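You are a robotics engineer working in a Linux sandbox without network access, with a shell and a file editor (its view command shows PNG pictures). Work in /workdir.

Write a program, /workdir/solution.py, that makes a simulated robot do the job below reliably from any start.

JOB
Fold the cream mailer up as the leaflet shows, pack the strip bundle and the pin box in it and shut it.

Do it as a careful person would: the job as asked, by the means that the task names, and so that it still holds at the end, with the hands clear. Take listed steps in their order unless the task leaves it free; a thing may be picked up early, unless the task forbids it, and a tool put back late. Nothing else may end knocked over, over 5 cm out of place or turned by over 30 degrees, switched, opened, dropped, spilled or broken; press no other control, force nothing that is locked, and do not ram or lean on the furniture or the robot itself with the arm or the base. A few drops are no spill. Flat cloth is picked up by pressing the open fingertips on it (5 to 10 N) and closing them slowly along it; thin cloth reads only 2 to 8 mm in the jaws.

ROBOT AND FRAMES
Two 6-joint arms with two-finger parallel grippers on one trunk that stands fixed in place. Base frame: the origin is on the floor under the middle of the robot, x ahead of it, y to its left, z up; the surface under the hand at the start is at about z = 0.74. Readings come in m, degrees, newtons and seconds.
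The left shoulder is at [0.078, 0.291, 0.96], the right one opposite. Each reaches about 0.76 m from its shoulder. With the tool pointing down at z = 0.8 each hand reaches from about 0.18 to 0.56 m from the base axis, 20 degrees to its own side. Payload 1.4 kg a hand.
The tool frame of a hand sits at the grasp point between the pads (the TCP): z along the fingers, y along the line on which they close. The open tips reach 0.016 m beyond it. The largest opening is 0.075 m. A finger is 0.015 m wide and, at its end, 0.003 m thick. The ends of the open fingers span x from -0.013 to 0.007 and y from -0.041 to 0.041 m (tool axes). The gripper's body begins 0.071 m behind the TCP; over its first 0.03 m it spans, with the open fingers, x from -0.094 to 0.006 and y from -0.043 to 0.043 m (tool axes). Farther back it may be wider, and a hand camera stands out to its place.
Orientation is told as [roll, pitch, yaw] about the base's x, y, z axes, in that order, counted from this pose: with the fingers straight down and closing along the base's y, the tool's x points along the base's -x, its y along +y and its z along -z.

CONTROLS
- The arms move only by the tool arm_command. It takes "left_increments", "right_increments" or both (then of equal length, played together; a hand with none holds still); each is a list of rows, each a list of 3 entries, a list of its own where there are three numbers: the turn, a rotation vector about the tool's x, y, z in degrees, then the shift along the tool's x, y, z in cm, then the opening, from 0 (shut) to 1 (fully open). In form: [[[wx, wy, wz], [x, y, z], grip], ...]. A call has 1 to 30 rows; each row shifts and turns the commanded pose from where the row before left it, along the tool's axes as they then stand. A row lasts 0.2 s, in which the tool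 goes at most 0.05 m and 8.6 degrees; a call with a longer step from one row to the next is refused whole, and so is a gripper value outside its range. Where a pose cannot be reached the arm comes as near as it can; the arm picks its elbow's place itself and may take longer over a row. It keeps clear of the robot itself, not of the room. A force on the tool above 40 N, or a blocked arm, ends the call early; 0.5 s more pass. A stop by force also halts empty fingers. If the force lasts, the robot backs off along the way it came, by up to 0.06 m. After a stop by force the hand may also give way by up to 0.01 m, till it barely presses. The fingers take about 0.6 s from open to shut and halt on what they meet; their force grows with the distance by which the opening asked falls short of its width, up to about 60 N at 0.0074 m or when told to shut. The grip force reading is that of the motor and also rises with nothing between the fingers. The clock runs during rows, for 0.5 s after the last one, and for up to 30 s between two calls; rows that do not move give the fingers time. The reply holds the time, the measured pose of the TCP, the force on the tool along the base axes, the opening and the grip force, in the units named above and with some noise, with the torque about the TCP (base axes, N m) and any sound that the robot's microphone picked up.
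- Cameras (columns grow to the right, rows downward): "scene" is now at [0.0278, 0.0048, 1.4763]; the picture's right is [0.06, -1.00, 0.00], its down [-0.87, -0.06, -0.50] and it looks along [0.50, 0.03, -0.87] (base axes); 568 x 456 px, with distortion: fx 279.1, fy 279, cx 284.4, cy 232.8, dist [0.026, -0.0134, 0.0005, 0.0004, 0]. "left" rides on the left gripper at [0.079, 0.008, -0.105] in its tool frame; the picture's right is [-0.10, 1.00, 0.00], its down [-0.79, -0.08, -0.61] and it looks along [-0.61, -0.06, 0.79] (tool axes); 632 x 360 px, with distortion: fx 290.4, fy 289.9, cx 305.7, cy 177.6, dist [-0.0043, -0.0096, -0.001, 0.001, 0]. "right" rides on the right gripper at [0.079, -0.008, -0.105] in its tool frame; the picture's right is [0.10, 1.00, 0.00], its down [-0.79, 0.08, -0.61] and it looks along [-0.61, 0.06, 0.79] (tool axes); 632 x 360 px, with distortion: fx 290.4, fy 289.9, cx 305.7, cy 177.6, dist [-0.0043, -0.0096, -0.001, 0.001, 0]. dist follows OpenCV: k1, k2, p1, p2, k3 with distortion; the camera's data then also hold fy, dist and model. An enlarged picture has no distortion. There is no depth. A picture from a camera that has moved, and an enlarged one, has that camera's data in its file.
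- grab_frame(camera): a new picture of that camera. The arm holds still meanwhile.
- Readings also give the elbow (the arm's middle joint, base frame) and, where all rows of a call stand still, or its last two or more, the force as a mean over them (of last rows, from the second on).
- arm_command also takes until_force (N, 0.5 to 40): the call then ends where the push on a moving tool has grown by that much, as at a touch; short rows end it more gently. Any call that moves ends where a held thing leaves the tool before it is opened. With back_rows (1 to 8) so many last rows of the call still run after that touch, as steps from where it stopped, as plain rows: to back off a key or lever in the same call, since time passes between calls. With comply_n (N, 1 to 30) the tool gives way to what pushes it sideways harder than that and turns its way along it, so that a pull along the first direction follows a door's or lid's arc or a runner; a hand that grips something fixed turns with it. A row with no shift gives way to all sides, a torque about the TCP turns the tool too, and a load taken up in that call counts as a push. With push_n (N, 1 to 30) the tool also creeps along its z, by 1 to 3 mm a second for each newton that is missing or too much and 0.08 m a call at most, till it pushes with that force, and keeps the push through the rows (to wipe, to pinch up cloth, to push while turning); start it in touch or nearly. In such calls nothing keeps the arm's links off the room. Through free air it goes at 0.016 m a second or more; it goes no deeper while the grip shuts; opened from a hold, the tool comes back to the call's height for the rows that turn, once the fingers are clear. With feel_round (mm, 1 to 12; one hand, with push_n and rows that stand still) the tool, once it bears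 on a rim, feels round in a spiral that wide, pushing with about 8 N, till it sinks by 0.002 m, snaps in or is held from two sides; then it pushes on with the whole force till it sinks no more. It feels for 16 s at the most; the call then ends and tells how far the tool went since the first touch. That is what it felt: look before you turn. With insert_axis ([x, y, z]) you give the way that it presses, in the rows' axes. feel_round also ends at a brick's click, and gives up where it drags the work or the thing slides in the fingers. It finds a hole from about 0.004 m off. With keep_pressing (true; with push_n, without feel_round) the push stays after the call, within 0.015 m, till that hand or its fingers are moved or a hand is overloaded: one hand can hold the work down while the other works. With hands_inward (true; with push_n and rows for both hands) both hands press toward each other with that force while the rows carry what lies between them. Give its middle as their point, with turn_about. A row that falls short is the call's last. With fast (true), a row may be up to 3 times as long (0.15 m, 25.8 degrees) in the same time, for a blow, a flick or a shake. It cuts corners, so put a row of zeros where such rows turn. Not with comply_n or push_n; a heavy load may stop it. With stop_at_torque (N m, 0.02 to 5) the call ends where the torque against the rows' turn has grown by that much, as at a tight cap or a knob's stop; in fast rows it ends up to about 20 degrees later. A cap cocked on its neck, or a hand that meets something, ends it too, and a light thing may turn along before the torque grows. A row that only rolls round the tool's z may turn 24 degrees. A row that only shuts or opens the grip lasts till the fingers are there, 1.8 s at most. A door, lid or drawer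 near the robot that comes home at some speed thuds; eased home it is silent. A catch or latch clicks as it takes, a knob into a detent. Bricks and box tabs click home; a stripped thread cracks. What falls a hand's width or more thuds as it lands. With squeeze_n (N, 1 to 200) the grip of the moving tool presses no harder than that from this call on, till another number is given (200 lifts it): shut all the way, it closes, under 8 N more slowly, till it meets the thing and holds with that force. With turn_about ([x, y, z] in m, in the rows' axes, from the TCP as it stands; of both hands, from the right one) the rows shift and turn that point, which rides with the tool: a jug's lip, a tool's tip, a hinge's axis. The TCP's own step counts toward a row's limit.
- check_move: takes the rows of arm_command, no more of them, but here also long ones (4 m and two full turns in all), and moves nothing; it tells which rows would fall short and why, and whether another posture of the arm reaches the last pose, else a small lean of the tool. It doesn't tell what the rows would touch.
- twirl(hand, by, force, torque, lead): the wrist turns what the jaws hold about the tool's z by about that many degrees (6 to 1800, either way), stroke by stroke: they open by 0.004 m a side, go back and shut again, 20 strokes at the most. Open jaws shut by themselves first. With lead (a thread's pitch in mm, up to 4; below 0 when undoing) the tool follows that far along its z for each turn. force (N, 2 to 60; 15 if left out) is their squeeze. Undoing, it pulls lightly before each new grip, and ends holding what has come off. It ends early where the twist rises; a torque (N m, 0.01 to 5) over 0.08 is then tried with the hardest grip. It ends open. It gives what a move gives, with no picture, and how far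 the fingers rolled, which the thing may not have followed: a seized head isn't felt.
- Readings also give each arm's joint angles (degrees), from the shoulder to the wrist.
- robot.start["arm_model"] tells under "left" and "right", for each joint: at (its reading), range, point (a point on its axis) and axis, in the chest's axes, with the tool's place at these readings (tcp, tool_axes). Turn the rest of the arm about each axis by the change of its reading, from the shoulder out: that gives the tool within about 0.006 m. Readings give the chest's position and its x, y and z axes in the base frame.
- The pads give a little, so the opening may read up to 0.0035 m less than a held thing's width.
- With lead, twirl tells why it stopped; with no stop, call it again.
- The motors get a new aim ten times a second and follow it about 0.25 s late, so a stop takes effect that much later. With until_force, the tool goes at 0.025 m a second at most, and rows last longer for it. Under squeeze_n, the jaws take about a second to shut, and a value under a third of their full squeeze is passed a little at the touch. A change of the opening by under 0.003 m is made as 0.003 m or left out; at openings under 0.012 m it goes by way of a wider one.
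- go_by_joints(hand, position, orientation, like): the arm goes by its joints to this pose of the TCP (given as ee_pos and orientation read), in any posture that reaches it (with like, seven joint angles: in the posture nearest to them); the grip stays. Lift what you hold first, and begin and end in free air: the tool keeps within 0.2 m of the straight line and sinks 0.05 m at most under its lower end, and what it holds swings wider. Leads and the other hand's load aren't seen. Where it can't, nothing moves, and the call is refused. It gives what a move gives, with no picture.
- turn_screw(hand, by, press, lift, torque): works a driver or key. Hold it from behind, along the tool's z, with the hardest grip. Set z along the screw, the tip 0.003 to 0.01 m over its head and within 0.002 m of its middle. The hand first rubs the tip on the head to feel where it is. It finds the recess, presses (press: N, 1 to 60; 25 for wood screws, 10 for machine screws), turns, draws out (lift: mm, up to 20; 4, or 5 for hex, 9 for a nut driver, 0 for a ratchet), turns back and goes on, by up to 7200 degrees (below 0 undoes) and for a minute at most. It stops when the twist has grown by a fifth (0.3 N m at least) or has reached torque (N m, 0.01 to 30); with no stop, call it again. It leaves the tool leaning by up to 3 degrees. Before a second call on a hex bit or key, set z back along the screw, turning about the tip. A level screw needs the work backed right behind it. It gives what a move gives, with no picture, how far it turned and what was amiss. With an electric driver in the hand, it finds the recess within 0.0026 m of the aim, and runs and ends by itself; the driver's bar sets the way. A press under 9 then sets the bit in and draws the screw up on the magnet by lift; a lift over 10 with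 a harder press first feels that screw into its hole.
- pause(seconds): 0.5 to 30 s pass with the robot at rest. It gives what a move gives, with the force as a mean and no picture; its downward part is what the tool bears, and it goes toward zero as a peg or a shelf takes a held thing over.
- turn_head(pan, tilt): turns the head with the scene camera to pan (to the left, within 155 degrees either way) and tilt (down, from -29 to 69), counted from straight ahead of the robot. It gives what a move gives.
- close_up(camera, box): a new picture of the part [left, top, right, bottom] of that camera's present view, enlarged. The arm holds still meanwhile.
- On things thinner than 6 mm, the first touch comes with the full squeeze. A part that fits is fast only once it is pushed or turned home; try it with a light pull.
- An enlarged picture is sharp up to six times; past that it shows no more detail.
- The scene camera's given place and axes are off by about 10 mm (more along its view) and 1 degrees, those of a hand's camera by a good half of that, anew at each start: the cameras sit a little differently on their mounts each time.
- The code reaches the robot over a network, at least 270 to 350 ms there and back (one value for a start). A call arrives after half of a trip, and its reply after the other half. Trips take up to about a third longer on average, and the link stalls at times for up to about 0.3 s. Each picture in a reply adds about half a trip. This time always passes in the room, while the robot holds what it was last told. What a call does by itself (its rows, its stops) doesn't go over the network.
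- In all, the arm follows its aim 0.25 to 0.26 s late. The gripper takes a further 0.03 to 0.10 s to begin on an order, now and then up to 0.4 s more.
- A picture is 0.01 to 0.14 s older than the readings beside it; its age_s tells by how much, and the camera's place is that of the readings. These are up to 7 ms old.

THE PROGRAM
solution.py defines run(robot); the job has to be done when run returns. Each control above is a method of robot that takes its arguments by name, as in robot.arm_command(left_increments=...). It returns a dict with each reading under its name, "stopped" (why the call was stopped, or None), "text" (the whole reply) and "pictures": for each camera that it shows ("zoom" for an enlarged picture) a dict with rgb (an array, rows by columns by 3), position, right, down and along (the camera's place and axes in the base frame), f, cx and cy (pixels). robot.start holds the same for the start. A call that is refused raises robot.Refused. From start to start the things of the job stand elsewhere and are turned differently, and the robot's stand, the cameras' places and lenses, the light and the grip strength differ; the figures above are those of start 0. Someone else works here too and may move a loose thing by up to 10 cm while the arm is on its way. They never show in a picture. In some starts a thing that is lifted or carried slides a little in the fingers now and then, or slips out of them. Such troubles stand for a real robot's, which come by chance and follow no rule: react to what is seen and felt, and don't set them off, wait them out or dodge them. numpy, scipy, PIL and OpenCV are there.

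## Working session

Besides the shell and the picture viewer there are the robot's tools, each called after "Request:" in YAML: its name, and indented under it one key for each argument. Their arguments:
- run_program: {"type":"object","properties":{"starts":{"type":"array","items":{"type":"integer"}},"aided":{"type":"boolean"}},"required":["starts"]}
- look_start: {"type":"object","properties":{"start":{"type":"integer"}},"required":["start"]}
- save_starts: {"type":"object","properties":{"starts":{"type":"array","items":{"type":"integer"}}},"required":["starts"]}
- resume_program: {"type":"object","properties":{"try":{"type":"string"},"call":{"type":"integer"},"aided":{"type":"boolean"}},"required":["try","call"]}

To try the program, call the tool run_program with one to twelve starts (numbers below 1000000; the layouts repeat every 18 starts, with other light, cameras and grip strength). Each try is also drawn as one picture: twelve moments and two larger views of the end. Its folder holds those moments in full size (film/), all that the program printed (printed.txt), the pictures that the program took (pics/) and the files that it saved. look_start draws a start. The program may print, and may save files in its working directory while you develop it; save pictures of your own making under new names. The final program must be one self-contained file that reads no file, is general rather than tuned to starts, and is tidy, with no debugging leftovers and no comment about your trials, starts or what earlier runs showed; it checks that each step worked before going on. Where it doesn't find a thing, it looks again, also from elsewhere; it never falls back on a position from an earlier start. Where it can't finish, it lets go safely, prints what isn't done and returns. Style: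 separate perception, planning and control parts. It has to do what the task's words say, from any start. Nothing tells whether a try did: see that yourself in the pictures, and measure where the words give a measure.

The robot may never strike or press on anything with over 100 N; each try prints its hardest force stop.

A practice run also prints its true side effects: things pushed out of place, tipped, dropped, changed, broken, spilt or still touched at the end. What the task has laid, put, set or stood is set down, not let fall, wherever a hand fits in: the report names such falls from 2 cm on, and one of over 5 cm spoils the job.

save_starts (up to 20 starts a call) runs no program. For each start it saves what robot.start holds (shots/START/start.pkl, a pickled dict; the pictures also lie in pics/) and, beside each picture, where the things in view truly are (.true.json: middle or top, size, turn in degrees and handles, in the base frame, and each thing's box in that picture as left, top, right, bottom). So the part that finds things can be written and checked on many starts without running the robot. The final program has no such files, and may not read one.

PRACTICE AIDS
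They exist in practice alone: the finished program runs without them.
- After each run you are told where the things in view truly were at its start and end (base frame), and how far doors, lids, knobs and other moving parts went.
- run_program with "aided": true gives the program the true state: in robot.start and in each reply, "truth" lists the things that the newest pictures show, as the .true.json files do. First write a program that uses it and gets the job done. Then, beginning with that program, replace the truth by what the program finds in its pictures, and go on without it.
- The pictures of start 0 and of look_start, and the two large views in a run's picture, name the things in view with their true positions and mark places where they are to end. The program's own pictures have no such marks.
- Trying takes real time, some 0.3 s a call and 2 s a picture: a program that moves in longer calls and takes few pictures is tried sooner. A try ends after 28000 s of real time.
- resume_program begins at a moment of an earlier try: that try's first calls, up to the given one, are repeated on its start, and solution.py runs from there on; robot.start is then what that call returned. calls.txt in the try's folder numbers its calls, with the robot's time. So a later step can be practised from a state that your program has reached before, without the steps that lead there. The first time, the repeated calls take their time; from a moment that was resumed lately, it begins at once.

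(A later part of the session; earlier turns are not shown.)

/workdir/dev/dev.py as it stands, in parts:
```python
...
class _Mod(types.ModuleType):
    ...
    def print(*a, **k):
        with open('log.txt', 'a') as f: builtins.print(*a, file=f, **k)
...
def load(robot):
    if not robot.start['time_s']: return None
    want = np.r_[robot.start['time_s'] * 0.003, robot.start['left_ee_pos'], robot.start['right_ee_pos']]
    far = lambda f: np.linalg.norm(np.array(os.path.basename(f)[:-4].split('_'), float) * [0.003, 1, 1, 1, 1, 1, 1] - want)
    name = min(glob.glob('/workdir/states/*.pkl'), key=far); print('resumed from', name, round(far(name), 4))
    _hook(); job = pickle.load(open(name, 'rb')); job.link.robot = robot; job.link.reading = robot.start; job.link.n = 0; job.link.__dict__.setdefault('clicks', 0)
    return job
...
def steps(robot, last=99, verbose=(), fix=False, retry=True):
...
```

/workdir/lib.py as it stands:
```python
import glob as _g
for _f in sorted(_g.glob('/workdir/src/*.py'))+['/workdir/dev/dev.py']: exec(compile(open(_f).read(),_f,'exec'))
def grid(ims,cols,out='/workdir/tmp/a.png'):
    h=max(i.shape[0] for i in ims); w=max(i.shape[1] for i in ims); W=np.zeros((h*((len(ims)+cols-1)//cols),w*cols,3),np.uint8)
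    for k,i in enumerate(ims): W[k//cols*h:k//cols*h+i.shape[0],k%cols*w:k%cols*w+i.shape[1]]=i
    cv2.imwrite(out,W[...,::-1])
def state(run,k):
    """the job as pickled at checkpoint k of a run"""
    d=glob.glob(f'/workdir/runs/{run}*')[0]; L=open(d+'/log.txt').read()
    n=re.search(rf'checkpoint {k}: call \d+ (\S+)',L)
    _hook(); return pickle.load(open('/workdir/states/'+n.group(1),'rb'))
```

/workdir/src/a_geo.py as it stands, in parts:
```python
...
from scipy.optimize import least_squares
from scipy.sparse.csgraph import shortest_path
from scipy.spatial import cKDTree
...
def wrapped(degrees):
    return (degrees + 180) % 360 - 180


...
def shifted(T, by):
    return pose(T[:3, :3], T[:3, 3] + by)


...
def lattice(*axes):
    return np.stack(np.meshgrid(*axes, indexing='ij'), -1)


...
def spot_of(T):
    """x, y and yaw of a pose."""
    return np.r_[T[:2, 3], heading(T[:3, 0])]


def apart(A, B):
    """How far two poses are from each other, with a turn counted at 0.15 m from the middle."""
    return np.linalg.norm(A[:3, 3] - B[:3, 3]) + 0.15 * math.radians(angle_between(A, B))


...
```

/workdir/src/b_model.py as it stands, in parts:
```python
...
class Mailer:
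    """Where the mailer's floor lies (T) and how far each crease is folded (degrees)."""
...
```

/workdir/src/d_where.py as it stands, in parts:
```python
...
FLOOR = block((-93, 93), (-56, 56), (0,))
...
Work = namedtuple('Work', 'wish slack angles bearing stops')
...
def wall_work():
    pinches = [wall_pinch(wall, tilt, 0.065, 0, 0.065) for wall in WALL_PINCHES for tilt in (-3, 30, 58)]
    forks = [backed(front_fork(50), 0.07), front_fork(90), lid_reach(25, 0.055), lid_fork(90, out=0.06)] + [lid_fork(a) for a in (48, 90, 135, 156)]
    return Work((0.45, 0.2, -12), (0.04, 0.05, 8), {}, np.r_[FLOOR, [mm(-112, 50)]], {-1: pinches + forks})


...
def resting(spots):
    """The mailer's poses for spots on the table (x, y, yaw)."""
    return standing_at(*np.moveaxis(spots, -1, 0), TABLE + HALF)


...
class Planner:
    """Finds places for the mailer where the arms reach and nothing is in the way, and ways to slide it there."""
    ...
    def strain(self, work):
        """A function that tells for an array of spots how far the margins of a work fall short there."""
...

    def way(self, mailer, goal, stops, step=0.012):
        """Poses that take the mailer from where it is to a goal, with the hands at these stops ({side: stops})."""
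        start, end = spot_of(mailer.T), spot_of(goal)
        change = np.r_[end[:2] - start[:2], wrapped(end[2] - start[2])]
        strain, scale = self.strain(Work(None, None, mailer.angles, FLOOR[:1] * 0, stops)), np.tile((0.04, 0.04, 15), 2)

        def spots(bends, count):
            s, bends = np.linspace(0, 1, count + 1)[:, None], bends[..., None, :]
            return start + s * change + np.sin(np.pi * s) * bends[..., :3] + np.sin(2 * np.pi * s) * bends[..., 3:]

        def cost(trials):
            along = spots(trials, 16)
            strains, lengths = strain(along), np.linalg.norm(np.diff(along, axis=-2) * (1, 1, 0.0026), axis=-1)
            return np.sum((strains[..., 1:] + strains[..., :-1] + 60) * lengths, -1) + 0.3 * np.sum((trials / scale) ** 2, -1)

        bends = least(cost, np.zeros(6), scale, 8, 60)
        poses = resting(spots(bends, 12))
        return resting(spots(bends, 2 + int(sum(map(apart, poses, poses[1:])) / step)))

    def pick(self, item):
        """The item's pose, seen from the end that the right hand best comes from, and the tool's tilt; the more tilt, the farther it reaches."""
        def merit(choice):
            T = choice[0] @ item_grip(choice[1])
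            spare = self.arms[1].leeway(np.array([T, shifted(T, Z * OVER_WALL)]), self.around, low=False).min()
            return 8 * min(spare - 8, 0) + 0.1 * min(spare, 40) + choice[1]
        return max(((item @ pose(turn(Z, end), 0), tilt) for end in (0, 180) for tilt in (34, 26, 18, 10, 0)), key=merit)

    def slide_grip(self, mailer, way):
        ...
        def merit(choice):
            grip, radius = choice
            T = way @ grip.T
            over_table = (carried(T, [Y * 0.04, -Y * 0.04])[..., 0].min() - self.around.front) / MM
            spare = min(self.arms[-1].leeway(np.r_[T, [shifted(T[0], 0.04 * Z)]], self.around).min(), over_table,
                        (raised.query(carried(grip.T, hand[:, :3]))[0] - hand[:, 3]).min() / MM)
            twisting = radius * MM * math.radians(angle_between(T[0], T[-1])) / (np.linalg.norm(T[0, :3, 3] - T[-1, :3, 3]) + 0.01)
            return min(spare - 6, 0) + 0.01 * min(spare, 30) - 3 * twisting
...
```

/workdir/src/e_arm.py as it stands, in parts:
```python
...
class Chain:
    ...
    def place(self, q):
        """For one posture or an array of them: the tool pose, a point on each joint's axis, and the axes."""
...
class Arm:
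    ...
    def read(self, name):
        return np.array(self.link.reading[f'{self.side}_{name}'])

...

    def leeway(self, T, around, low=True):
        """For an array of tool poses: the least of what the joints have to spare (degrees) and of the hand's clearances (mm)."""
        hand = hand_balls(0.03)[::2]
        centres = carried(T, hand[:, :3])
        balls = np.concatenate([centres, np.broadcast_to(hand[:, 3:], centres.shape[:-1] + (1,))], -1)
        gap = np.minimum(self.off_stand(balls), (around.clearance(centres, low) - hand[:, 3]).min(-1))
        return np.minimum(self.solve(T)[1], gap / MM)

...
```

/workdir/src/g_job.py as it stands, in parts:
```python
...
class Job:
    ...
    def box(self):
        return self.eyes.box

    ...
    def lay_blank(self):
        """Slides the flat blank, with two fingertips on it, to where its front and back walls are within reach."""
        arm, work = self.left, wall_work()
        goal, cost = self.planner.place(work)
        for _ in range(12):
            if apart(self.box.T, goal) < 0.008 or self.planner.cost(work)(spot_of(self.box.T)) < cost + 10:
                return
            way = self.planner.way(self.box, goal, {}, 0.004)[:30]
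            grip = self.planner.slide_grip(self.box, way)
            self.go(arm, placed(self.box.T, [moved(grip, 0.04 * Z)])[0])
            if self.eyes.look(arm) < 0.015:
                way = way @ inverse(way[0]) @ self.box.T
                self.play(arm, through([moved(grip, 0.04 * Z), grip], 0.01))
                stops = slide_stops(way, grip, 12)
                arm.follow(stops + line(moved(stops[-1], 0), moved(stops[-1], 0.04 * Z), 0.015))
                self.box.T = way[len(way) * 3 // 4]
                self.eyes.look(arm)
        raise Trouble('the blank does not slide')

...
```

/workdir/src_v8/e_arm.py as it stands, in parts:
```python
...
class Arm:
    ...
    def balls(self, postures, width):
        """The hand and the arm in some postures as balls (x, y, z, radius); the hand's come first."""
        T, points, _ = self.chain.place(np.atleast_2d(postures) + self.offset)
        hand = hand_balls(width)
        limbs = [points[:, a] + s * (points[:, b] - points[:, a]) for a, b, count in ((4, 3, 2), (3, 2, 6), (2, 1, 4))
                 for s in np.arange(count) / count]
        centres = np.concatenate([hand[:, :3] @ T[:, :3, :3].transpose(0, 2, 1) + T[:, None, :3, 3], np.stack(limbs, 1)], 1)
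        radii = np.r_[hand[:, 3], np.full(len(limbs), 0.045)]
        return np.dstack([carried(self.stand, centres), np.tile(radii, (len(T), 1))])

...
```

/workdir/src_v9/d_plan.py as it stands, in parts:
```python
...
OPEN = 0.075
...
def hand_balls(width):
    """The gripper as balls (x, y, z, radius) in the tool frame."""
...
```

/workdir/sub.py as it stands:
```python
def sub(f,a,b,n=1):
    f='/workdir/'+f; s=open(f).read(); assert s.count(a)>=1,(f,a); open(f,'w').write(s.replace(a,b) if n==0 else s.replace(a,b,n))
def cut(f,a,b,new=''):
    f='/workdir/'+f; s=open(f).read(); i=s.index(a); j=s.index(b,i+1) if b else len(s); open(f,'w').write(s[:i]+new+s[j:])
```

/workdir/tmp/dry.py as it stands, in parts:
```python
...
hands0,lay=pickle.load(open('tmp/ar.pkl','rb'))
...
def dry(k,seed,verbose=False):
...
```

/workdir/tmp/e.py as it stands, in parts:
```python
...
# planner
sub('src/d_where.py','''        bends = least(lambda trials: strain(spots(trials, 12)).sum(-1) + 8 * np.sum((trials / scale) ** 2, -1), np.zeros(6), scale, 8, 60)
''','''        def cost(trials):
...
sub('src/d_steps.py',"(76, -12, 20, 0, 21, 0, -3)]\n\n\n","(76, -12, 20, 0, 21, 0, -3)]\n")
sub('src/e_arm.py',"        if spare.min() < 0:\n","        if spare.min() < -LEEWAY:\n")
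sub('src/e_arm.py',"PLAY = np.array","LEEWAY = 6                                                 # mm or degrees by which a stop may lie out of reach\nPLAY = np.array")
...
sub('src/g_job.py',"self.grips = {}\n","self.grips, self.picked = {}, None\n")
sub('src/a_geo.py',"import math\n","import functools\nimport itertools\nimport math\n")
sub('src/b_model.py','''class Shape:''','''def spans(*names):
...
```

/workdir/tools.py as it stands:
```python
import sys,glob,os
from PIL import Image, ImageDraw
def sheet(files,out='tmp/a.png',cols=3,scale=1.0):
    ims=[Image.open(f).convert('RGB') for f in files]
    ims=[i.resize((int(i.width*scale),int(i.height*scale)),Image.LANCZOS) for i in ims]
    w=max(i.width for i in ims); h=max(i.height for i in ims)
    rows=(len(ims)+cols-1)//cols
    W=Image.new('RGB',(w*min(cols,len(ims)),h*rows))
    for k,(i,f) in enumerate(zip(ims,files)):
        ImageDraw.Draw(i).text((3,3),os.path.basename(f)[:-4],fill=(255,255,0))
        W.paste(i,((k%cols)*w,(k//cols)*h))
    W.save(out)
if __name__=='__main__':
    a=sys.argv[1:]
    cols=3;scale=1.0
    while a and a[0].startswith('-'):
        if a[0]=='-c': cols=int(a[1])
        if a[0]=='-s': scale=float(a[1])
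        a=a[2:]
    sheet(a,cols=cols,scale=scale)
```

```bash
cd /workdir; sed -n 251,480p src/g_job.py; cat dev/dev.py; cat last.sh ck.sh
```

```text
        """Pushes the back wall upright again."""
        arm, rest = self.right, self.box.angles['back']
        way = [backed(wing_push(rest, 0.012), 0.04), wing_push(rest, 0.012)]
        self.go(arm, placed(self.box.T, way)[0])
        self.play(arm, through(way) + [wing_push(back) for back in np.linspace(rest, 95, 10)] + [wing_push(95)] * 3
                  + through([wing_push(95), wing_push(80), backed(wing_push(80), 0.05)], 0.01))
        self.box.angles['back'] = 86

    def shovel(self, side):
        """The holding hand tips the mailer, and the other gets under the side flap and lifts it."""
        arm, holder = self.hands[side], self.hands[-side]
        self.approach(arm, lambda: course(SHOVEL, side)[0])
        held = inverse(self.box.T) @ holder.last.T
        tipped = lambda angle: Stop(swung(-side * Y, angle, mm(-93 * side, 0)) @ held, 0.0)
        self.play(holder, [tipped(angle) for angle in (0, 0, 2, 4, 6, 8)])
        self.play(arm, through(course(SHOVEL, side), 0.01))
        self.together({arm: placed(self.box.T, course(SIDE_UP[:2], side)), holder: placed(self.box.T, [tipped(6), tipped(0)])})
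        if side > 0:
            self.box.T = self.planner.place(roll_work())[0]
        self.together({arm: placed(self.box.T, course(SIDE_UP[2:3], side)), holder: placed(self.box.T, [tipped(0)])})
        self.press(holder, 8)

    def roll_side(self, side):
        """Raises a side flap, rolls it over the ears and seats its tabs; the hand ends holding the double wall."""
        arm, fold = self.hands[side], lambda name: self.box.angles[sided(name, side)]
        if fold('inner') > 85 and fold('outer') > 80:
            self.take_side(side)
            return self.seat_side(side)
        if self.hands[-side] not in self.grips:
            self.fold_ears(side)
        if side > 0:
            self.stand_back()
        if fold('top') + fold('inner') > 80:
            self.carry(-side, roll_work() if side > 0 else ear_work(side))
            self.approach(arm, lambda: course(SIDE_AGAIN, side)[0])
            self.play(arm, through(course(SIDE_AGAIN, side), 0.008, 4))
        else:
            self.shovel(side)
            self.play(arm, through(course(SIDE_UP[2:] + SIDE_OVER, side), 0.008, 4))
        self.seat_side(side)

    def seat_side(self, side):
        """Pinches a rolled wall together and strokes it down till both tabs click home; if they do not, presses on its top."""
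        arm, clicks = self.hands[side], self.link.clicks + 2
        play = lambda stops, **options: self.play(arm, mirrored(stops, side), **options)
        pinch = lambda width, force, height=20: side_pinch(width, -force * Z, height)
        for squeeze in (4, 6):
            if self.link.clicks < clicks:
                play([pinch(width, 3) for width in (0.015, 0.008, 0, 0, 0)] + [pinch(0, force) for force in (6, 9, 12, 12)])
                self.gripped(arm, 'side wall')
                self.box.T = self.box.T @ pose(np.eye(3), X * (carried(inverse(self.box.T) @ arm.pose(), TIP)[0] - 0.09 * side))
                play([pinch(0, force) for force in (12, 12, 12, 15, 18, 18, 18, 18)], squeeze_n=squeeze)
                play([pinch(0.015, force) for force in (15, 12, 8, 4, 0)] + [pinch(0.015, 0, 28)] * 2, squeeze_n=200)
        for y, inset in ((-8, 2), (5, 4)):
            if self.link.clicks < clicks:
                over, astride = side_press(y, inset, 74, 0), [pinch(0.026, 0, 28), pinch(0.026, 0, 74)]
                play(astride[:1] + through(astride, 0.012) + astride[1:] * 2 + [over] * 3
                     + [side_press(y, inset, 63, force) for force in (0, 0, 4, 8, 12, 16, 16, 16, 8, 0)] + [over] * 2 + astride[1:] * 3 + through(astride[::-1], 0.012))
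        play([pinch(0.015, 0)] + [pinch(0, 0)] * 4)
        self.gripped(arm, 'side wall')
        self.box.angles.update({sided(name, side): angle for name, angle in ROLLED.items()}, **LOCKED)

    # ------------------------------------------------------------ packing

    def make_room(self, name):
        """Sees to it that the mailer stands where the right hand reaches into it with the items still to pack."""
        self.let_go(self.right)
        self.park(self.right)
        self.eyes.find(name)
        work = pack_work({other: self.planner.pick(self.eyes.items[other])[1] for other in list(ITEMS)[list(ITEMS).index(name):]})
        if self.left in self.grips or self.planner.cost(work)(spot_of(self.box.T)) > self.planner.place(work)[1] + 20:
            self.take_side(-1)
            self.carry(-1, work)
            self.let_go(self.left)
        self.park(self.left)

    def pick_up(self, name):
        """Takes an item and lifts it a little. Gives the tool's tilt along it."""
        arm, eyes, (length, width, _) = self.right, self.eyes, np.array(ITEMS[name]) * MM
        for _ in range(4):
            item, tilt = self.planner.pick(eyes.items[name])
            self.go(arm, Stop(shifted(item @ item_grip(tilt), 0.06 * Z), OPEN))
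            if apart(eyes.items[name], eyes.find(name, arm)) < 0.015:
                break
        else:
            raise Trouble(f'the {name} does not stay put')
        item = min((eyes.items[name] @ pose(turn(Z, end), 0) for end in (0, 180)), key=lambda T: apart(T, item))
        self.picked = grip = Stop(item @ item_grip(tilt), width + 0.022)
        arm.follow(through([arm.last, moved(grip, 0.04 * Z), grip], 0.01) + [grip._replace(width=width + 0.008)] * 2)
        arm.follow([grip._replace(width=0.0)] * 6, squeeze_n=18)
        self.gripped(arm, name)
        arm.load = np.c_[carried(inverse(item_grip(tilt)), lattice(np.linspace(-0.4, 0.4, 4) * length, (-0.012, 0.012), (0,)).reshape(-1, 3)), np.full(8, 0.012)]
        arm.follow(line(arm.last, moved(arm.last, 0.035 * Z), 0.01))
        self.gripped(arm, name)
        return tilt

    def release(self, arm):
        """Opens the jaws a little on an item that has been set down, and lifts the hand off it."""
        width = ITEMS[self.grips.pop(arm)][1] * MM
        opened = [Stop(arm.last.T, width + more) for more in (0.002, 0.007, 0.007, 0.007)]
        arm.load = arm.load[:0]
        arm.follow(opened + line(opened[-1], moved(opened[-1], 0.08 * Z), 0.01), squeeze_n=200)

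    def pack(self, name):
        """Takes an item from the tray and sets it down in its place in the mailer."""
        arm = self.right
        self.make_room(name)
        tilt = self.pick_up(name)
        over = packed(name, tilt, OVER_WALL)
        beside = moved(over, mm(170, -20, 5))
        self.go(arm, placed(self.box.T, [beside])[0])
        self.eyes.look()
        self.gripped(arm, name)
        self.play(arm, through([beside, over], 0.015) + through([over, packed(name, tilt)], 0.008) + [packed(name, tilt, push=-2 * Z)] * 2)
        self.eyes.items[name] = self.box.T @ pose(np.eye(3), mm(0, PACKING[name][0], 10))
        self.gripped(arm, name)
        self.release(arm)
        self.park(arm)
        self.eyes.look()
        if not lies_packed(self.box, name, self.eyes.find(name)):
            raise Trouble(f'the {name} does not lie in the mailer')

    # ------------------------------------------------------------ the lid

    def fold_tuck(self):
        """The right hand folds the tuck flap past square and lets it come back, still holding it."""
        self.take_side(-1)
        self.carry(-1, lid_work())
        self.press(self.left, 8)
        self.take_tuck(1)
        bent = lambda tuck: tuck_fork(1, np.interp(tuck, (50, 105), (0, -13)), tuck, push=0.018 * tuck * Y)
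        self.play(self.right, [bent(tuck) for tuck in np.linspace(self.box.angles['tuck'], 105, 24)])
        self.wait(4)
        self.play(self.right, [tuck_fork(1, lid, tuck) for lid, tuck in np.linspace((-10, 100), (0, 48), 12)])
        self.box.angles.update(lid=0, tuck=48)
        self.gripped(self.right, 'tuck flap')

    def fold_wing(self, side):
        self.let_go(self.hands[side])
        self.take_tuck(-side)
        self.press(self.hands[-side], 6)
        self.fold_flap(side, 'wing', 86)

    def shut_lid(self):
        """Lowers the lid, turns the tuck flap in behind the front wall and presses the lid home."""
        arm, fold = self.left, lambda name: self.box.angles[name]
        self.let_go(arm)
        self.park(self.right)
        if fold('lid') < 70:
            self.approach(arm, lambda: lid_down(fold('lid'), fold('tuck'))[0], self.near('lid', 'tuck'))
            self.play(arm, through(lid_down(fold('lid'), fold('tuck')), 0.005, 3))
            pressing = [lid_press(*row) for row in LID_HOME]
        else:
            pressing = [backed(lid_press(70, 0, 62, 0), 0.02), lid_press(*LID_HOME[-1])]
            self.approach(arm, lambda: pressing[0])
        self.play(arm, pressing[:1] * 2 + through(pressing, 0.005, 3) + pressing[-1:] * 3)
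        self.wait(8)
        self.play(arm, through([lid_press(90, 0, 62, 0), backed(lid_press(90, 0, 62, 0), 0.07)]))
        self.box.angles.update(lid=90, tuck=90)
        self.park(arm)
        self.eyes.look(None, spans('lid', 'tuck'))
        if fold('lid') < 86 or fold('tuck') < 75:
            raise Trouble('the lid does not stay shut')

    # ------------------------------------------------------------ the whole job

    def withdraw(self, arm):
        """Takes a hand off whatever it holds or touches; an item is put back where it was taken."""
        what = self.grips.get(arm)
        if what in ITEMS and arm.read('width') > GRIP_WIDTHS[what][0]:
            down = self.picked._replace(width=0.0)
            arm.follow(line(arm.last, moved(arm.last, Z * max(0, TABLE + 0.09 - arm.last.T[2, 3])), 0.01))
            self.go(arm, moved(down, 0.035 * Z))
            arm.follow(line(arm.last, down, 0.008))
            return self.release(arm)
        arm.load = arm.load[:0]
        width = min(OPEN, float(arm.read('width')) + 0.02) if self.grips.pop(arm, None) else arm.width
        here = Stop(arm.last.T, width)
        stops = [here] * 3 + line(here, backed(here, 0.06), 0.01) * bool(self.box and self.room(arm).gaps(arm, arm.wanted, width)[0] < 0.015)
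        arm.follow(list(itertools.takewhile(lambda stop: arm.solve(stop.T)[1] > -LEEWAY, stops)) or [here], squeeze_n=200)

    def clear(self):
        for action in (self.withdraw, self.park):
            for arm in sorted(self.hands.values(), key=lambda arm: arm in self.grips):
                try:
                    action(arm)
                except Trouble as trouble:
                    print(f'while clearing the {arm.side} hand: {trouble}')

    def attempt(self, step):
        """Does a step; where it fails, clears the hands, looks afresh and tries again. Tells whether it was done."""
        for tried in range(5):
            try:
                if tried and self.planner:
                    self.eyes.look(None, spans(*step.creases))
                step.action()
                return True
            except Trouble as trouble:
                print(f'{step.text}: {trouble}')
                self.clear()
        return False

    def steps(self):
        step = lambda text, creases, method, *arguments: Step(text, creases, functools.partial(method, *arguments))
        ears = lambda side: ['front', 'back', sided('ear_b', side), sided('ear_f', side)]
        return [step('find the mailer and the things to pack', [], self.survey),
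                step('calibrate the left arm', [], self.calibrate, self.left),
                step('slide the blank within reach', [], self.lay_blank),
                step('calibrate the right arm', [], self.calibrate, self.right),
                step('raise the front wall', ['front'], self.raise_wall, 'front', 42),
                step('raise the back wall', ['back', 'lid'], self.fold_back),
                step('fold the right ears in', ears(1), self.fold_ears, 1),
                step('roll the right wall', ['outer+'] + ears(1), self.roll_side, 1),
                step('fold the left ears in', ears(-1), self.fold_ears, -1),
                step('roll the left wall', ['outer-'] + ears(-1), self.roll_side, -1),
                *[step(f'pack the {name}', [], self.pack, name) for name in ITEMS],
                step('fold the tuck flap', ['lid', 'tuck'], self.fold_tuck),
                step('fold the left wing', ['lid', 'tuck', 'wing-'], self.fold_wing, -1),
                step('fold the right wing', ['lid', 'tuck', 'wing+'], self.fold_wing, 1),
                step('shut the lid', ['lid', 'tuck'], self.shut_lid)]


def run(robot):
    job = Job(robot)
    undone = list(itertools.dropwhile(job.attempt, job.steps()))
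    print('Not done: ' + '; '.join(step.text for step in undone) if undone else 'The mailer is folded, packed and shut.')
# ---- development helpers
import pickle, os, glob, sys, types, builtins, traceback
class _Mod(types.ModuleType):
    def __getattr__(self, k):
        try: return globals()[k]
        except KeyError: raise AttributeError(k)
def _hook():
    sys.modules['<run_path>'] = _Mod('<run_path>')
if __name__ == '<run_path>':
    def print(*a, **k):
        with open('log.txt', 'a') as f: builtins.print(*a, file=f, **k)
else: _hook()
def dump(x, name): _hook(); pickle.dump(x, open(name, 'wb'))
np.set_printoptions(precision=2, suppress=True, linewidth=200)
TRUE = {'front': 'front wall', 'back': 'back wall', 'lid': 'lid', 'tuck': 'tuck flap'}
for _t, _w in (('+', 'right'), ('-', 'left')):
    TRUE.update({'ear_f' + _t: _w + ' front ear', 'ear_b' + _t: _w + ' back ear', 'outer' + _t: _w + ' outer wall', 'top' + _t: _w + ' wall top', 'inner' + _t: _w + ' inner wall', 'wing' + _t: _w + ' lid wing'})
def things(reply): return {t['name'].replace('cream mailer ', ''): t for t in reply.get('truth', [])}
def true_angles(reply):
    t = things(reply); return {k: t[n]['now'] for k, n in TRUE.items() if n in t}
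def true_pose(reply):
    m = things(reply)['cream mailer']; return pose(turn(Z, m['yaw']), np.r_[m['centre'][:2], 0.7415])
def overlay(mailer, view, scale=1):
    im = cv2.resize(view.rgb, None, fx=scale, fy=scale, interpolation=cv2.INTER_CUBIC).copy()
    im[cv2.resize(view.hidden.astype(np.uint8), None, fx=scale, fy=scale) > 0, 2] = 90
    e = seek_edges(mailer, view, 2)
    for p, good in zip((e.uv + 0.5) * scale - 0.5, e.found & (np.abs(e.offsets) < 1.5)):
        cv2.circle(im, tuple(np.rint(p * 8).astype(int)), 9, (0, 200, 0) if good else (255, 0, 0), -1, cv2.LINE_AA, 3)
    return im
_call = Link.call
def _logged(self, name, **kw):
    r = _call(self, name, **kw); self.n = getattr(self, 'n', 0) + 1
    if 'truth' in r: self.truth = r
    for l in r['text'].split('\n'):
        k = l.split(':')[0]
        if name in ('arm_command', 'pause', 'go_by_joints') and not any(k.endswith(e) for e in ('time_s', 'ee_pos', 'orientation', 'wrist_force', 'mean force', 'torque', 'width', 'gripper_force', 'joint angles', 'elbow', 'z of', 'chest position', 'chest axes', 'tilt', 'pressing with')): print('   #', self.n, l[:250])
    return r
Link.call = _logged
HIDE = set()
def ang(link, *names):
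    a = {k: v for k, v in true_angles(link.truth).items() if k not in HIDE}; m = things(link.truth).get('cream mailer')
    return ' '.join(f'{k}={v:.0f}' for k, v in a.items() if (k in names if names else abs(v) > 0.7)) + (f" | {m['centre']} {m['yaw']} t{m['tilt']}" if m else '')
def show(arm, tag=''):
    d = untwist(arm.pose(), arm.pose_at(arm.wanted), carried(arm.pose(), TIP))
    print(f'{arm.link.n:3d} {tag:10s} miss', (d[3:] * 1000).round(1), np.degrees(d[:3]).round(1), 'F', arm.read('wrist_force'), 'w', arm.read('width'), 'g', arm.read('gripper_force'), ang(arm.link))
def _key(r): return '/workdir/states/%.1f_%s.pkl' % (r['time_s'], '_'.join('%.4f' % x for x in list(r['left_ee_pos']) + list(r['right_ee_pos'])))
def save(job, tag):
    link = job.link; link.call('pause', seconds=0.5); robot = link.robot; link.robot = None
    reading, truth = link.reading, link.__dict__.pop('truth', None); head = job.eyes.head
    for k in ('rgb', 'smooth', 'light', 'tint', 'redness', 'warm', 'card', 'blue'): setattr(head, k, None)
    dump(job, _key(reading)); link.robot = robot
    if truth: link.truth = truth
    print(f'== checkpoint {tag}: call {link.n}', os.path.basename(_key(reading)))
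def load(robot):
    if not robot.start['time_s']: return None
    want = np.r_[robot.start['time_s'] * 0.003, robot.start['left_ee_pos'], robot.start['right_ee_pos']]
    far = lambda f: np.linalg.norm(np.array(os.path.basename(f)[:-4].split('_'), float) * [0.003, 1, 1, 1, 1, 1, 1] - want)
    name = min(glob.glob('/workdir/states/*.pkl'), key=far); print('resumed from', name, round(far(name), 4))
    _hook(); job = pickle.load(open(name, 'rb')); job.link.robot = robot; job.link.reading = robot.start; job.link.n = 0; job.link.__dict__.setdefault('clicks', 0)
    return job
VERBOSE, FIX = [False], [False]
_play = Job.play
def _shown(self, arm, stops, **kw):
    _play(self, arm, stops, **kw)
    if VERBOSE[0]: show(arm, arm.side[0] + ' ' + sys._getframe(1).f_code.co_name[:8])
Job.play = _shown
def slim(v):
    return dict(jpg=cv2.imencode('.png', v.rgb)[1], hidden=np.packbits(v.hidden), **{k: getattr(v, k).copy() for k in ('told', 'T', 'f', 'c', 'dist', 'spread')}, tint=getattr(v, 'tt', 0))
def fat(d):
    T = d['told']; v = View(dict(rgb=cv2.imdecode(d['jpg'], 1), right=T[:3, 0], down=T[:3, 1], along=T[:3, 2], position=T[:3, 3], f=d['f'][0], fy=d['f'][1], cx=d['c'][0], cy=d['c'][1], dist=d['dist']))
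    v.T, v.spread = d['T'].copy(), d['spread']; v.hidden = np.unpackbits(d['hidden'])[:v.hidden.size].reshape(v.hidden.shape) > 0
    return v.weigh(d['tint'])
_masked = Eyes.masked
def _kept(self, view, camera):
    v = _masked(self, view, camera); v.tt = self.tints[camera]; KEPT.append((v, slim(v)))
    r = self.link.reading
    TRUTHS.update(things(getattr(self.link, 'truth', {})))
    return v
KEPT, TRUTHS = [], {}
Eyes.masked = _kept
def true_box(eyes):
    if 'cream mailer' not in TRUTHS: return None
    t = {'truth': [dict(v, name=k) for k, v in TRUTHS.items()]}
    return Mailer(getattr(eyes, 'G', np.eye(4)) @ true_pose(t), {**eyes.box.angles, **true_angles(t)})
_look = Eyes.look
def _looked(self, arm=None, free=None):
    m = self.box; m = Mailer(m.T, m.angles); KEPT.clear(); TRUTHS.clear(); far = _look(self, arm, free); r = self.box; t = true_box(self)
    err = (untwist(r.T, t.T, t.T[:3, 3]) / spread(1, 1))[2:5].round(1) if t else ''
    known = true_angles({'truth': [dict(v, name=k) for k, v in TRUTHS.items()]})
    off = {k: v for k, v in known.items() if k not in (free or {}) and abs(v - r.angles[k]) > 5}
    print(f'{self.link.n:3d}  look {arm.side[0] if arm else "-"}', *[f'{a}/{b}' for a, b in r.support], f'moved {far * 1000:.0f} err', err, ' '.join(f'{n}={r.angles[n]:.0f}({known.get(n, np.nan):.0f})' for n in free or {}), '|', ' '.join(f'{n}={r.angles[n]:.0f}({v:.0f})' for n, v in off.items()))
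    dump((dict(T=m.T, angles=m.angles), [d for v, d in KEPT], free, t and dict(T=t.T, angles=t.angles, known=known), sys._getframe(1).f_code.co_name + '/' + sys._getframe(2).f_code.co_name), f'look_{self.link.n:03d}.pkl')
    if FIX[0] and t and (apart(t.T, r.T) > .006 or any(abs(known.get(k, r.angles[k]) - r.angles[k]) > 5 for k in free or {})):
        print('     FIXED'); self.box = Mailer(t.T if apart(t.T, r.T) > .006 else r.T, {**r.angles, **{k: known[k] for k in free or {} if k in known}}); far = apart(m.T, self.box.T)
    return far
Eyes.look = _looked
_survey = Eyes.survey
def _surveyed(self, pan):
    TRUTHS.clear(); _survey(self, pan); t = true_box(self)
    if t: self.G = self.box.T @ inverse(t.T)
    print('survey', self.box.support, spot_of(self.box.T), 'front', round(self.around.front, 3), [item_err(self, n) for n in ITEMS])
Eyes.survey = _surveyed
def item_err(eyes, n):
    if n not in TRUTHS: return None
    t = TRUTHS[n]; T = eyes.items[n]
    return (*((T[:3, 3] - carried(eyes.G, t['centre'])) * 1000).round().astype(int).tolist(), round((heading(T[:3, 0]) - heading(eyes.G[:3, 0]) - t['yaw'] + 90) % 180 - 90))
_find = Eyes.find
def _found(self, name, arm=None):
    KEPT.clear(); TRUTHS.clear()
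    try: T = _find(self, name, arm)
    finally: dump((name, [d for v, d in KEPT], dict(TRUTHS), getattr(self, 'G', None)), f'find_{self.link.n:03d}.pkl')
    print(f'{self.link.n:3d}  find', name, len(KEPT), spot_of(T), item_err(self, name)); return T
Eyes.find = _found
_place = Planner.place
def _placed(self, work):
    T, c = _place(self, work); print('     place', spot_of(T).round(3).tolist(), round(float(c)), 'strain', round(float(self.strain(work)(spot_of(T))))); return T, c
Planner.place = _placed
_cal = Job.calibrate
def _calibrated(self, arm):
    try: _cal(self, arm)
    finally: print('   cal', arm.side, arm.offset.round(1), (untwist(arm.stand, np.eye(4), arm.base + Z) / spread(1, 1)).round(1))
Job.calibrate = _calibrated
def snap(job, r=.2): job.eyes.from_head(job.box.at(0, 20, 40), r)
def trouble(job, e):
    print('TROUBLE', e, [f'{f.name}:{f.lineno}' for f in traceback.extract_tb(e.__traceback__) if not f.name.startswith('_')])
    if job.box: snap(job, .3); print('    ', ang(job.link) if hasattr(job.link, 'truth') else '', [a.read('width').item() for a in job.link.arms])
_clear = Job.clear
def _cleared(self):
    e = sys.exc_info()[1]
    if e: trouble(self, e)
    _clear(self)
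Job.clear = _cleared
def steps(robot, last=99, verbose=(), fix=False, retry=True):
    job = load(robot) or Job(robot); FIX[0] = fix
    for k, step in list(enumerate(job.steps()))[getattr(job, 'next', 0):last + 1]:
        print(f'--- {k} {step.text}  t={job.link.reading["time_s"]:.0f}'); VERBOSE[0] = k in verbose
        if retry:
            if not job.attempt(step): print('GAVE UP'); return job
        else:
            try: step.action()
            except Trouble as e: trouble(job, e); return job
        job.next = k + 1; save(job, k)
    print('END', ang(job.link) if hasattr(job.link, 'truth') else '', job.link.reading['time_s'])
    return job
#!/bin/bash
# last.sh [n]: log of the newest run(s)
cd /workdir; p=$(ls runs | tail -1 | cut -d_ -f1); for d in runs/${p}_*; do echo "=== $d"; cut -c1-${W:-200} $d/log.txt | sed 's/ [^ ]*pkl$//' | grep -v '^== ch' | tail -${1:-100}; tail -${2:-3} $d/printed.txt | cut -c1-250; done
#!/bin/bash
# ck.sh: checkpoints of the newest run as resume call numbers
cd /workdir; for d in runs/$(ls runs | tail -1 | cut -d_ -f1)_*; do echo $d $(grep "== checkpoint" $d/log.txt | sed 's/== checkpoint //; s/ [^ ]*pkl$//; s/ call //') " first call: $(head -1 $d/calls.txt)  pauses: $(grep pause $d/calls.txt | tail -12 | cut -d' ' -f1 | tr '\n' ' ')"; done
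```

```bash
cd /workdir; cat tmp/dry.py; cat sub.py; cat dev/s1.py
```

```text
"""dry run of the whole job on the 18 layouts with a perfect robot; argv: layouts, noise seeds"""
from lib import *
import lib,sys,time,copy
G=lib.__dict__
hands0,lay=pickle.load(open('tmp/ar.pkl','rb'))
Planner.place=lib._place; Job.play=lib._play
class FakeLink:
    def __init__(s): s.arms=[]; s.n=0; s.clicks=0; s.t=0; s.reading={}; s.gap=(9,None)
    def call(s,name,**k): s.n+=1; s.t+=k.get('seconds',1)
    def drive(s,orders,**o):
        s.n+=1; s.clicks+=2
        for arm,(q,w) in orders.items():
            arm.width=float(np.clip(w[-1],0,OPEN)); s.reading[arm.side+'_width']=arm.width
            B=arm.balls(q,arm.width); C=s.around.clearance(B[...,:3],low=not(s.picking))-B[...,3]; g=min(C.min(),arm.off_stand(B[:,:-4]).min())
            if g<s.gap[0]: s.gap=(g,[f.name for f in traceback.extract_stack()[2:-2]]+[str(B[np.unravel_index(C.argmin(),C.shape)].round(2))+str(C.argmin()%C.shape[1]) if g==C.min() else 'stand'])
        s.t+=.2*len(w)+1
Arm.angles=lambda s: s.wanted
def dry(k,seed,verbose=False):
    rng=np.random.default_rng(seed); S,T,its=lay[k]
    job=Job.__new__(Job); job.link=L=FakeLink(); L.around=S; L.picking=False; job.hands=copy.deepcopy(hands0); job.left,job.right=job.hands[-1],job.hands[1]
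    for a in job.hands.values(): a.link=L; L.arms.append(a); a.load=np.zeros((0,4)); a.width=OPEN; a.adrift=False
    job.eyes=E=Eyes(L); E.box=Mailer(T); E.around=S; E.items=dict(its); job.grips={}; job.planner=None
    for n,v in dict(done=set(),packed=set(),pans=[12,0,25]).items(): setattr(job,n,v)
    def look(arm=None,ranges=None):
        L.t+=2; E.box.T=swung(Z,rng.normal()*.7*(seed>0),E.box.T[:3,3])@shifted(E.box.T,rng.normal(size=3)*[.003,.003,0]*(seed>0))
        a=E.box.angles
        if ranges and 'ear_b+' in ranges and a['ear_b+']>50: a['back']=68+rng.normal()*2*(seed>0)
        for n in ranges or {}:
            if n[:3] in('ear','win') and a[n]>50: a[n]=93
        return 0.
    E.look=look; E.find=lambda name,arm=None: E.items[name]
    def gripped(arm,what): job.grips[arm]=what
    job.gripped=gripped
    for a in job.hands.values(): job.park(a)
    job.planner=Planner(job.hands,S); L.gap=(9,None); out=''
    for i,(text,_,step) in enumerate(job.steps()):
        args=step.args
        if i==0: continue
        L.picking='pack' in text
        try:
            if 'calibrate' in text:
                for P in lookouts(args[0],job.box,job.room(args[0])): job.go(args[0],Stop(P,OPEN))
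                job.park(args[0])
            else: step()
        except Trouble as e:
            return job,f'FAIL {i} {e} '+' '.join(f'{f.name}:{f.lineno}' for f in traceback.extract_tb(e.__traceback__)[1:])+f' {spot_of(job.box.T)}'
    return job,f'ok calls {L.n} t {L.t:.0f}'
if __name__=='__main__':
    ks=eval(sys.argv[1]); seeds=eval(sys.argv[2])
    for k in ks:
        for seed in seeds:
            t0=time.time(); job,r=dry(k,seed); g=job.link.gap
            print(k,seed,r,'| gap %.0f'%(g[0]*1000),'/'.join(g[1][-3:]),'%.0fs'%(time.time()-t0),flush=True)
def sub(f,a,b,n=1):
    f='/workdir/'+f; s=open(f).read(); assert s.count(a)>=1,(f,a); open(f,'w').write(s.replace(a,b) if n==0 else s.replace(a,b,n))
def cut(f,a,b,new=''):
    f='/workdir/'+f; s=open(f).read(); i=s.index(a); j=s.index(b,i+1) if b else len(s); open(f,'w').write(s[:i]+new+s[j:])
def run(robot):
    steps(robot, 99, verbose=(7,9,12,15), fix=False)
```

```bash
cd /workdir; cat > tmp/lay.py <<'E'
import sys; sys.argv=['x']
exec(open('tmp/dry.py').read().split("if __name__")[0])
for k in (0,4,7,8,15,1):
    S,T,its=lay[k]; P=Planner(hands0,S); w=wall_work(); goal,c=P.place(w)
    way=P.way(Mailer(T),goal,{},0.004)
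    st=P.strain(Work(None,None,{},FLOOR[:1]*0,{}))
    print(k,spot_of(T),spot_of(goal),round(c),len(way))
    for W in way[::max(1,len(way)//8)]: print('    ',spot_of(W),round(st(spot_of(W))))
E
python3 tmp/lay.py; ls shots/4 shots/4/pics
```

```text
0 [  0.31   0.16 -86.  ] [0.36 0.27 3.16] 94 146
     [  0.31   0.16 -86.  ] 0
     [  0.32   0.12 -73.46] 0
     [  0.34   0.1  -56.98] 0
     [  0.35   0.09 -35.64] 0
     [  0.36   0.1  -12.62] 16
     [0.37 0.12 6.15] 0
     [ 0.37  0.17 15.33] 0
     [ 0.36  0.21 13.37] 0
     [0.36 0.27 3.78] 77
4 [   0.33    0.28 -105.  ] [ 0.36  0.26 -0.17] 9 142
     [   0.33    0.28 -105.  ] 0
     [   0.29    0.27 -102.63] 0
     [  0.28   0.25 -94.04] 0
     [  0.28   0.22 -76.5 ] 16
     [  0.3    0.19 -52.32] 6
     [  0.33   0.17 -27.68] 637
     [ 0.36  0.17 -9.21] 12
     [ 0.37  0.2  -0.41] 64
     [0.36 0.25 0.34] 0
7 [  0.43   0.18 -87.  ] [  0.45   0.2  -12.26] 0 68
     [  0.43   0.18 -87.  ] 0
     [  0.43   0.17 -82.88] 0
     [  0.42   0.17 -76.6 ] 0
     [  0.42   0.17 -67.07] 0
     [  0.41   0.17 -54.88] 0
     [  0.41   0.17 -41.88] 0
     [  0.42   0.18 -30.21] 0
     [  0.43   0.18 -21.15] 0
     [  0.44   0.19 -14.46] 0
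8 [  0.34   0.29 -81.  ] [  0.45   0.16 -15.22] 1 87
     [  0.34   0.29 -81.  ] 0
     [  0.35   0.28 -72.14] 0
     [  0.36   0.26 -63.86] 0
     [  0.37   0.25 -56.43] 0
     [  0.38   0.24 -49.71] 0
     [  0.39   0.22 -43.22] 0
     [  0.41   0.21 -36.37] 0
     [  0.42   0.19 -28.77] 0
     [  0.44   0.17 -20.43] 0
15 [   0.33    0.17 -126.  ] [ 0.39  0.22 -6.77] 3 102
     [   0.33    0.17 -126.  ] 0
     [   0.33    0.17 -120.94] 0
     [   0.34    0.17 -110.46] 0
     [  0.34   0.17 -92.08] 0
     [  0.35   0.17 -67.7 ] 0
     [  0.35   0.18 -42.59] 0
     [  0.36   0.19 -22.64] 0
     [  0.37   0.2  -11.2 ] 0
     [ 0.39  0.22 -7.27] 0
1 [   0.45    0.21 -110.  ] [  0.44   0.2  -10.8 ] 0 101
     [   0.45    0.21 -110.  ] 0
     [   0.44    0.21 -103.59] 0
     [  0.43   0.2  -95.25] 0
     [  0.42   0.19 -83.94] 0
     [  0.41   0.18 -69.97] 0
     [  0.4    0.17 -54.72] 0
     [  0.4    0.16 -39.88] 0
     [  0.41   0.17 -26.51] 0
     [  0.44   0.19 -14.6 ] 0
shots/4:
pics
start.pkl

shots/4/pics:
000_left.json
000_left.png
000_left.true.json
000_right.json
000_right.png
000_right.true.json
000_scene.json
000_scene.png
000_scene.true.json
```

```bash
cd /workdir; python3 tools.py -c 2 -s 1.2 shots/0/pics/000_scene.png shots/4/pics/000_scene.png; python3 -c "
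import json
for k in (0,4):
    for t in json.load(open(f'/workdir/shots/{k}/pics/000_scene.true.json')) if 1 else 0:
        pass
    d=json.load(open(f'/workdir/shots/{k}/pics/000_scene.true.json'))
    d=d if isinstance(d,list) else d.get('things',d)
    for t in d:
        if 'mailer ' not in t['name']: print(k,t['name'],t.get('centre') or t.get('top'),t.get('size'),t.get('yaw'))
"
```

```text
0 cream mailer [0.307, 0.161, 0.741] [0.186, 0.113, 0.003] -86.0
0 strip bundle [0.25, -0.2, 0.756] [0.115, 0.038, 0.017] 88.0
0 pin box [0.34, -0.203, 0.756] [0.075, 0.045, 0.017] 81.0
4 cream mailer [0.327, 0.281, 0.741] [0.186, 0.113, 0.003] -105.0
4 strip bundle [0.379, -0.071, 0.756] [0.115, 0.038, 0.017] -15.0
4 pin box [0.356, -0.158, 0.756] [0.075, 0.045, 0.017] -22.0
```

View /workdir/tmp/a.png

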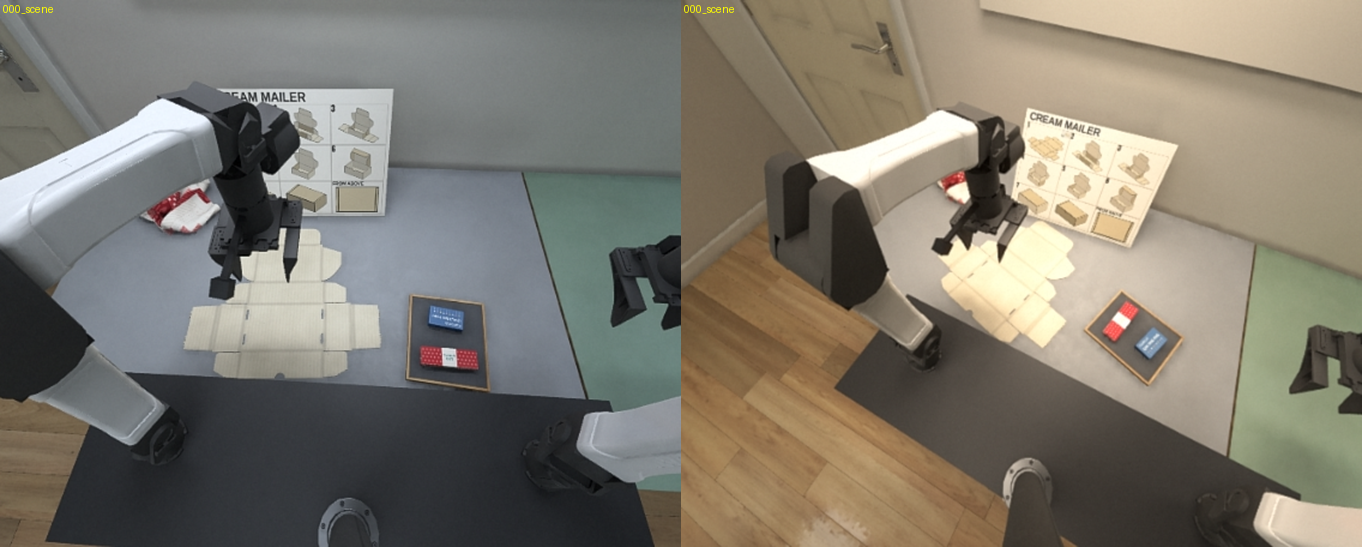

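```bash
cd /workdir; cat > tmp/ed.py <<'E'
from sub import *
cut('src/d_where.py',"    def way(self, mailer, goal, stops","    def pick(self",'''    def way(self, mailer, goal, stops, step=0.012):
        """Poses that take the mailer from where it is to a goal by the least strained way, with the hands at these stops ({side: stops})."""
        ends = np.array([spot_of(mailer.T), spot_of(goal)])
        ends[1, 2] = ends[0, 2] + wrapped(ends[1, 2] - ends[0, 2])
        cell, room, metric = np.array((0.012, 0.012, 4)), np.array((0.08, 0.14, 16)), (1, 1, 0.0026)
        grid = lattice(*[np.arange(*limits) for limits in zip(ends.min(0) - room, ends.max(0) + room, cell)])
        strain = self.strain(Work(None, None, mailer.angles, FLOOR[:1] * 0, stops))
        spots, toll = grid.reshape(-1, 3), np.ravel([strain(plane) for plane in grid]) + 40
        tree = cKDTree(spots / cell)
        a, b = tree.query_pairs(1.8, output_type='ndarray').T
        links = csr_matrix(((toll[a] + toll[b]) * np.linalg.norm((spots[a] - spots[b]) * metric, axis=1), (a, b)), (len(spots),) * 2)
        first, last = tree.query(ends / cell)[1]
        onward, way = shortest_path(links, directed=False, indices=last, return_predecessors=True)[1], [first]
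        while way[-1] != last:
            way.append(onward[way[-1]])
        way = np.vstack([ends[0], spots[way[1:-1]], ends[1]])
        for _ in range(3):
            way[1:-1] = (way[:-2] + way[1:-1] + way[2:]) / 3
        gone = np.r_[0, np.cumsum(np.linalg.norm(np.diff(way, axis=0) * metric, axis=1))]
        marks = np.linspace(0, gone[-1], 2 + int(gone[-1] / step))
        return resting(np.stack([np.interp(marks, gone, values) for values in way.T], -1))

''')
sub('src/a_geo.py',"from scipy.sparse.csgraph","from scipy.sparse import csr_matrix\nfrom scipy.sparse.csgraph")
sub('src/g_job.py',"for _ in range(12):\n            if apart(self.box.T, goal) < 0.008","for _ in range(16):\n            if apart(self.box.T, goal) < 0.008")
sub('src/g_job.py',"{}, 0.004)[:30]","{}, 0.003)[:32]")
E
python3 tmp/ed.py; ./mk.sh s1; time python3 tmp/lay.py | head -32
```

```text
built
0 [  0.31   0.16 -86.  ] [0.36 0.27 3.16] 94 109
     [  0.31   0.16 -86.  ] 0
     [  0.33   0.13 -71.53] 0
     [  0.34   0.1  -58.36] 0
     [  0.35   0.08 -40.51] 0
     [  0.36   0.08 -21.11] 0
     [ 0.36  0.11 -5.  ] 1
     [0.36 0.16 1.9 ] 0
     [0.36 0.21 4.98] 1
     [0.36 0.26 5.61] 70
4 [   0.33    0.28 -105.  ] [ 0.36  0.26 -0.17] 9 111
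     [   0.33    0.28 -105.  ] 0
     [  0.31   0.25 -91.68] 0
     [  0.31   0.23 -73.29] 16
     [  0.3    0.2  -56.98] 400
     [  0.33   0.17 -43.34] 256
     [  0.35   0.15 -27.13] 0
     [ 0.36  0.15 -9.85] 0
     [0.37 0.19 1.55] 0
     [0.37 0.24 2.48] 0
7 [  0.43   0.18 -87.  ] [  0.45   0.2  -12.26] 0 55
     [  0.43   0.18 -87.  ] 0
     [  0.42   0.18 -79.53] 0
     [  0.41   0.18 -70.82] 0
     [  0.41   0.18 -61.69] 9
     [  0.41   0.18 -52.56] 0
     [  0.41   0.18 -43.43] 0
     [  0.41   0.18 -34.46] 16
     [  0.42   0.19 -26.79] 0
     [  0.44   0.19 -19.86] 0
     [  0.45   0.2  -12.26] 0
8 [  0.34   0.29 -81.  ] [  0.45   0.16 -15.22] 1 64
real	0m4.930s
user	0m4.241s
sys	0m0.870s
```

```bash
cd /workdir; (python3 tmp/dry.py 'range(0,18,2)' '[0]' > tmp/d0.txt &  python3 tmp/dry.py 'range(1,18,2)' '[0]' > tmp/d1.txt; wait); sort -n tmp/d0.txt tmp/d1.txt | cut -c1-170
```

```text
0 0 ok calls 164 t 721 | gap -43 shovel/play/stand 7s
1 0 ok calls 155 t 671 | gap -13 lay_blank/stand 6s
2 0 ok calls 155 t 654 | gap -30 lay_blank/stand 6s
3 0 ok calls 145 t 614 | gap 1 fold_flap/play/[0.58 0.4  0.82 0.02]30 6s
4 0 ok calls 157 t 689 | gap -36 fold_flap/play/[0.49 0.38 0.89 0.04]52 7s
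5 0 ok calls 142 t 592 | gap -20 fold_flap/play/[0.55 0.46 0.87 0.04]52 5s
6 0 ok calls 158 t 675 | gap -22 lay_blank/stand 6s
7 0 ok calls 150 t 639 | gap -22 lay_blank/stand 6s
8 0 ok calls 149 t 642 | gap -22 approach/go/stand 6s
9 0 ok calls 145 t 620 | gap -3 fold_flap/play/[0.57 0.4  0.82 0.02]30 5s
10 0 ok calls 149 t 631 | gap -37 <lambda>/play/stand 6s
11 0 ok calls 143 t 597 | gap 19 shut_lid/play/stand 5s
12 0 ok calls 149 t 621 | gap -15 lay_blank/[0.54 0.41 0.9  0.04]52 6s
13 0 ok calls 142 t 591 | gap -22 approach/go/stand 6s
14 0 ok calls 149 t 630 | gap -4 lay_blank/[0.56 0.41 0.95 0.04]52 5s
15 0 ok calls 156 t 674 | gap -49 approach/go/[0.51 0.44 0.91 0.04]52 7s
16 0 ok calls 142 t 594 | gap -49 approach/go/[0.51 0.47 0.91 0.04]52 5s
17 0 ok calls 149 t 623 | gap -18 raise_wall/play/[0.43 0.09 0.76 0.01]25 5s
```

```bash
cd /workdir; cat > tmp/ed.py <<'E'
from sub import *
sub('src/e_arm.py',"def leeway(self, T, around, low=True):","def leeway(self, T, around, low=True, width=0.03):")
sub('src/e_arm.py',"hand = hand_balls(0.03)[::2]","hand = hand_balls(width)")
sub('src/d_where.py',"[shifted(T[0], 0.04 * Z)]], self.around).min()","[shifted(T[0], 0.04 * Z)]], self.around, width=OPEN).min()")
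E
python3 tmp/ed.py; cat > dev/s1.py <<'E'
def run(robot):
    steps(robot, 99, verbose=(12,15), fix=False)
E
./mk.sh s1; cat > brief.sh <<'E'
#!/bin/bash
# brief.sh [run]: troubles of the newest run(s)
cd /workdir; p=${1:-$(ls runs | tail -1 | cut -d_ -f1)}
for d in runs/${p}_*; do echo "=== $d"; awk '/^--- /{s=$0} /TROUBLE/{print s; print; getline; print; next} /GAVE UP|^END|while clearing|Error/{print}' $d/log.txt | cut -c1-${W:-220} | head -${N:-14}; grep -A8 Traceback $d/printed.txt | tail -6 | cut -c1-200; done
E
chmod +x brief.sh
```

```text
built
```

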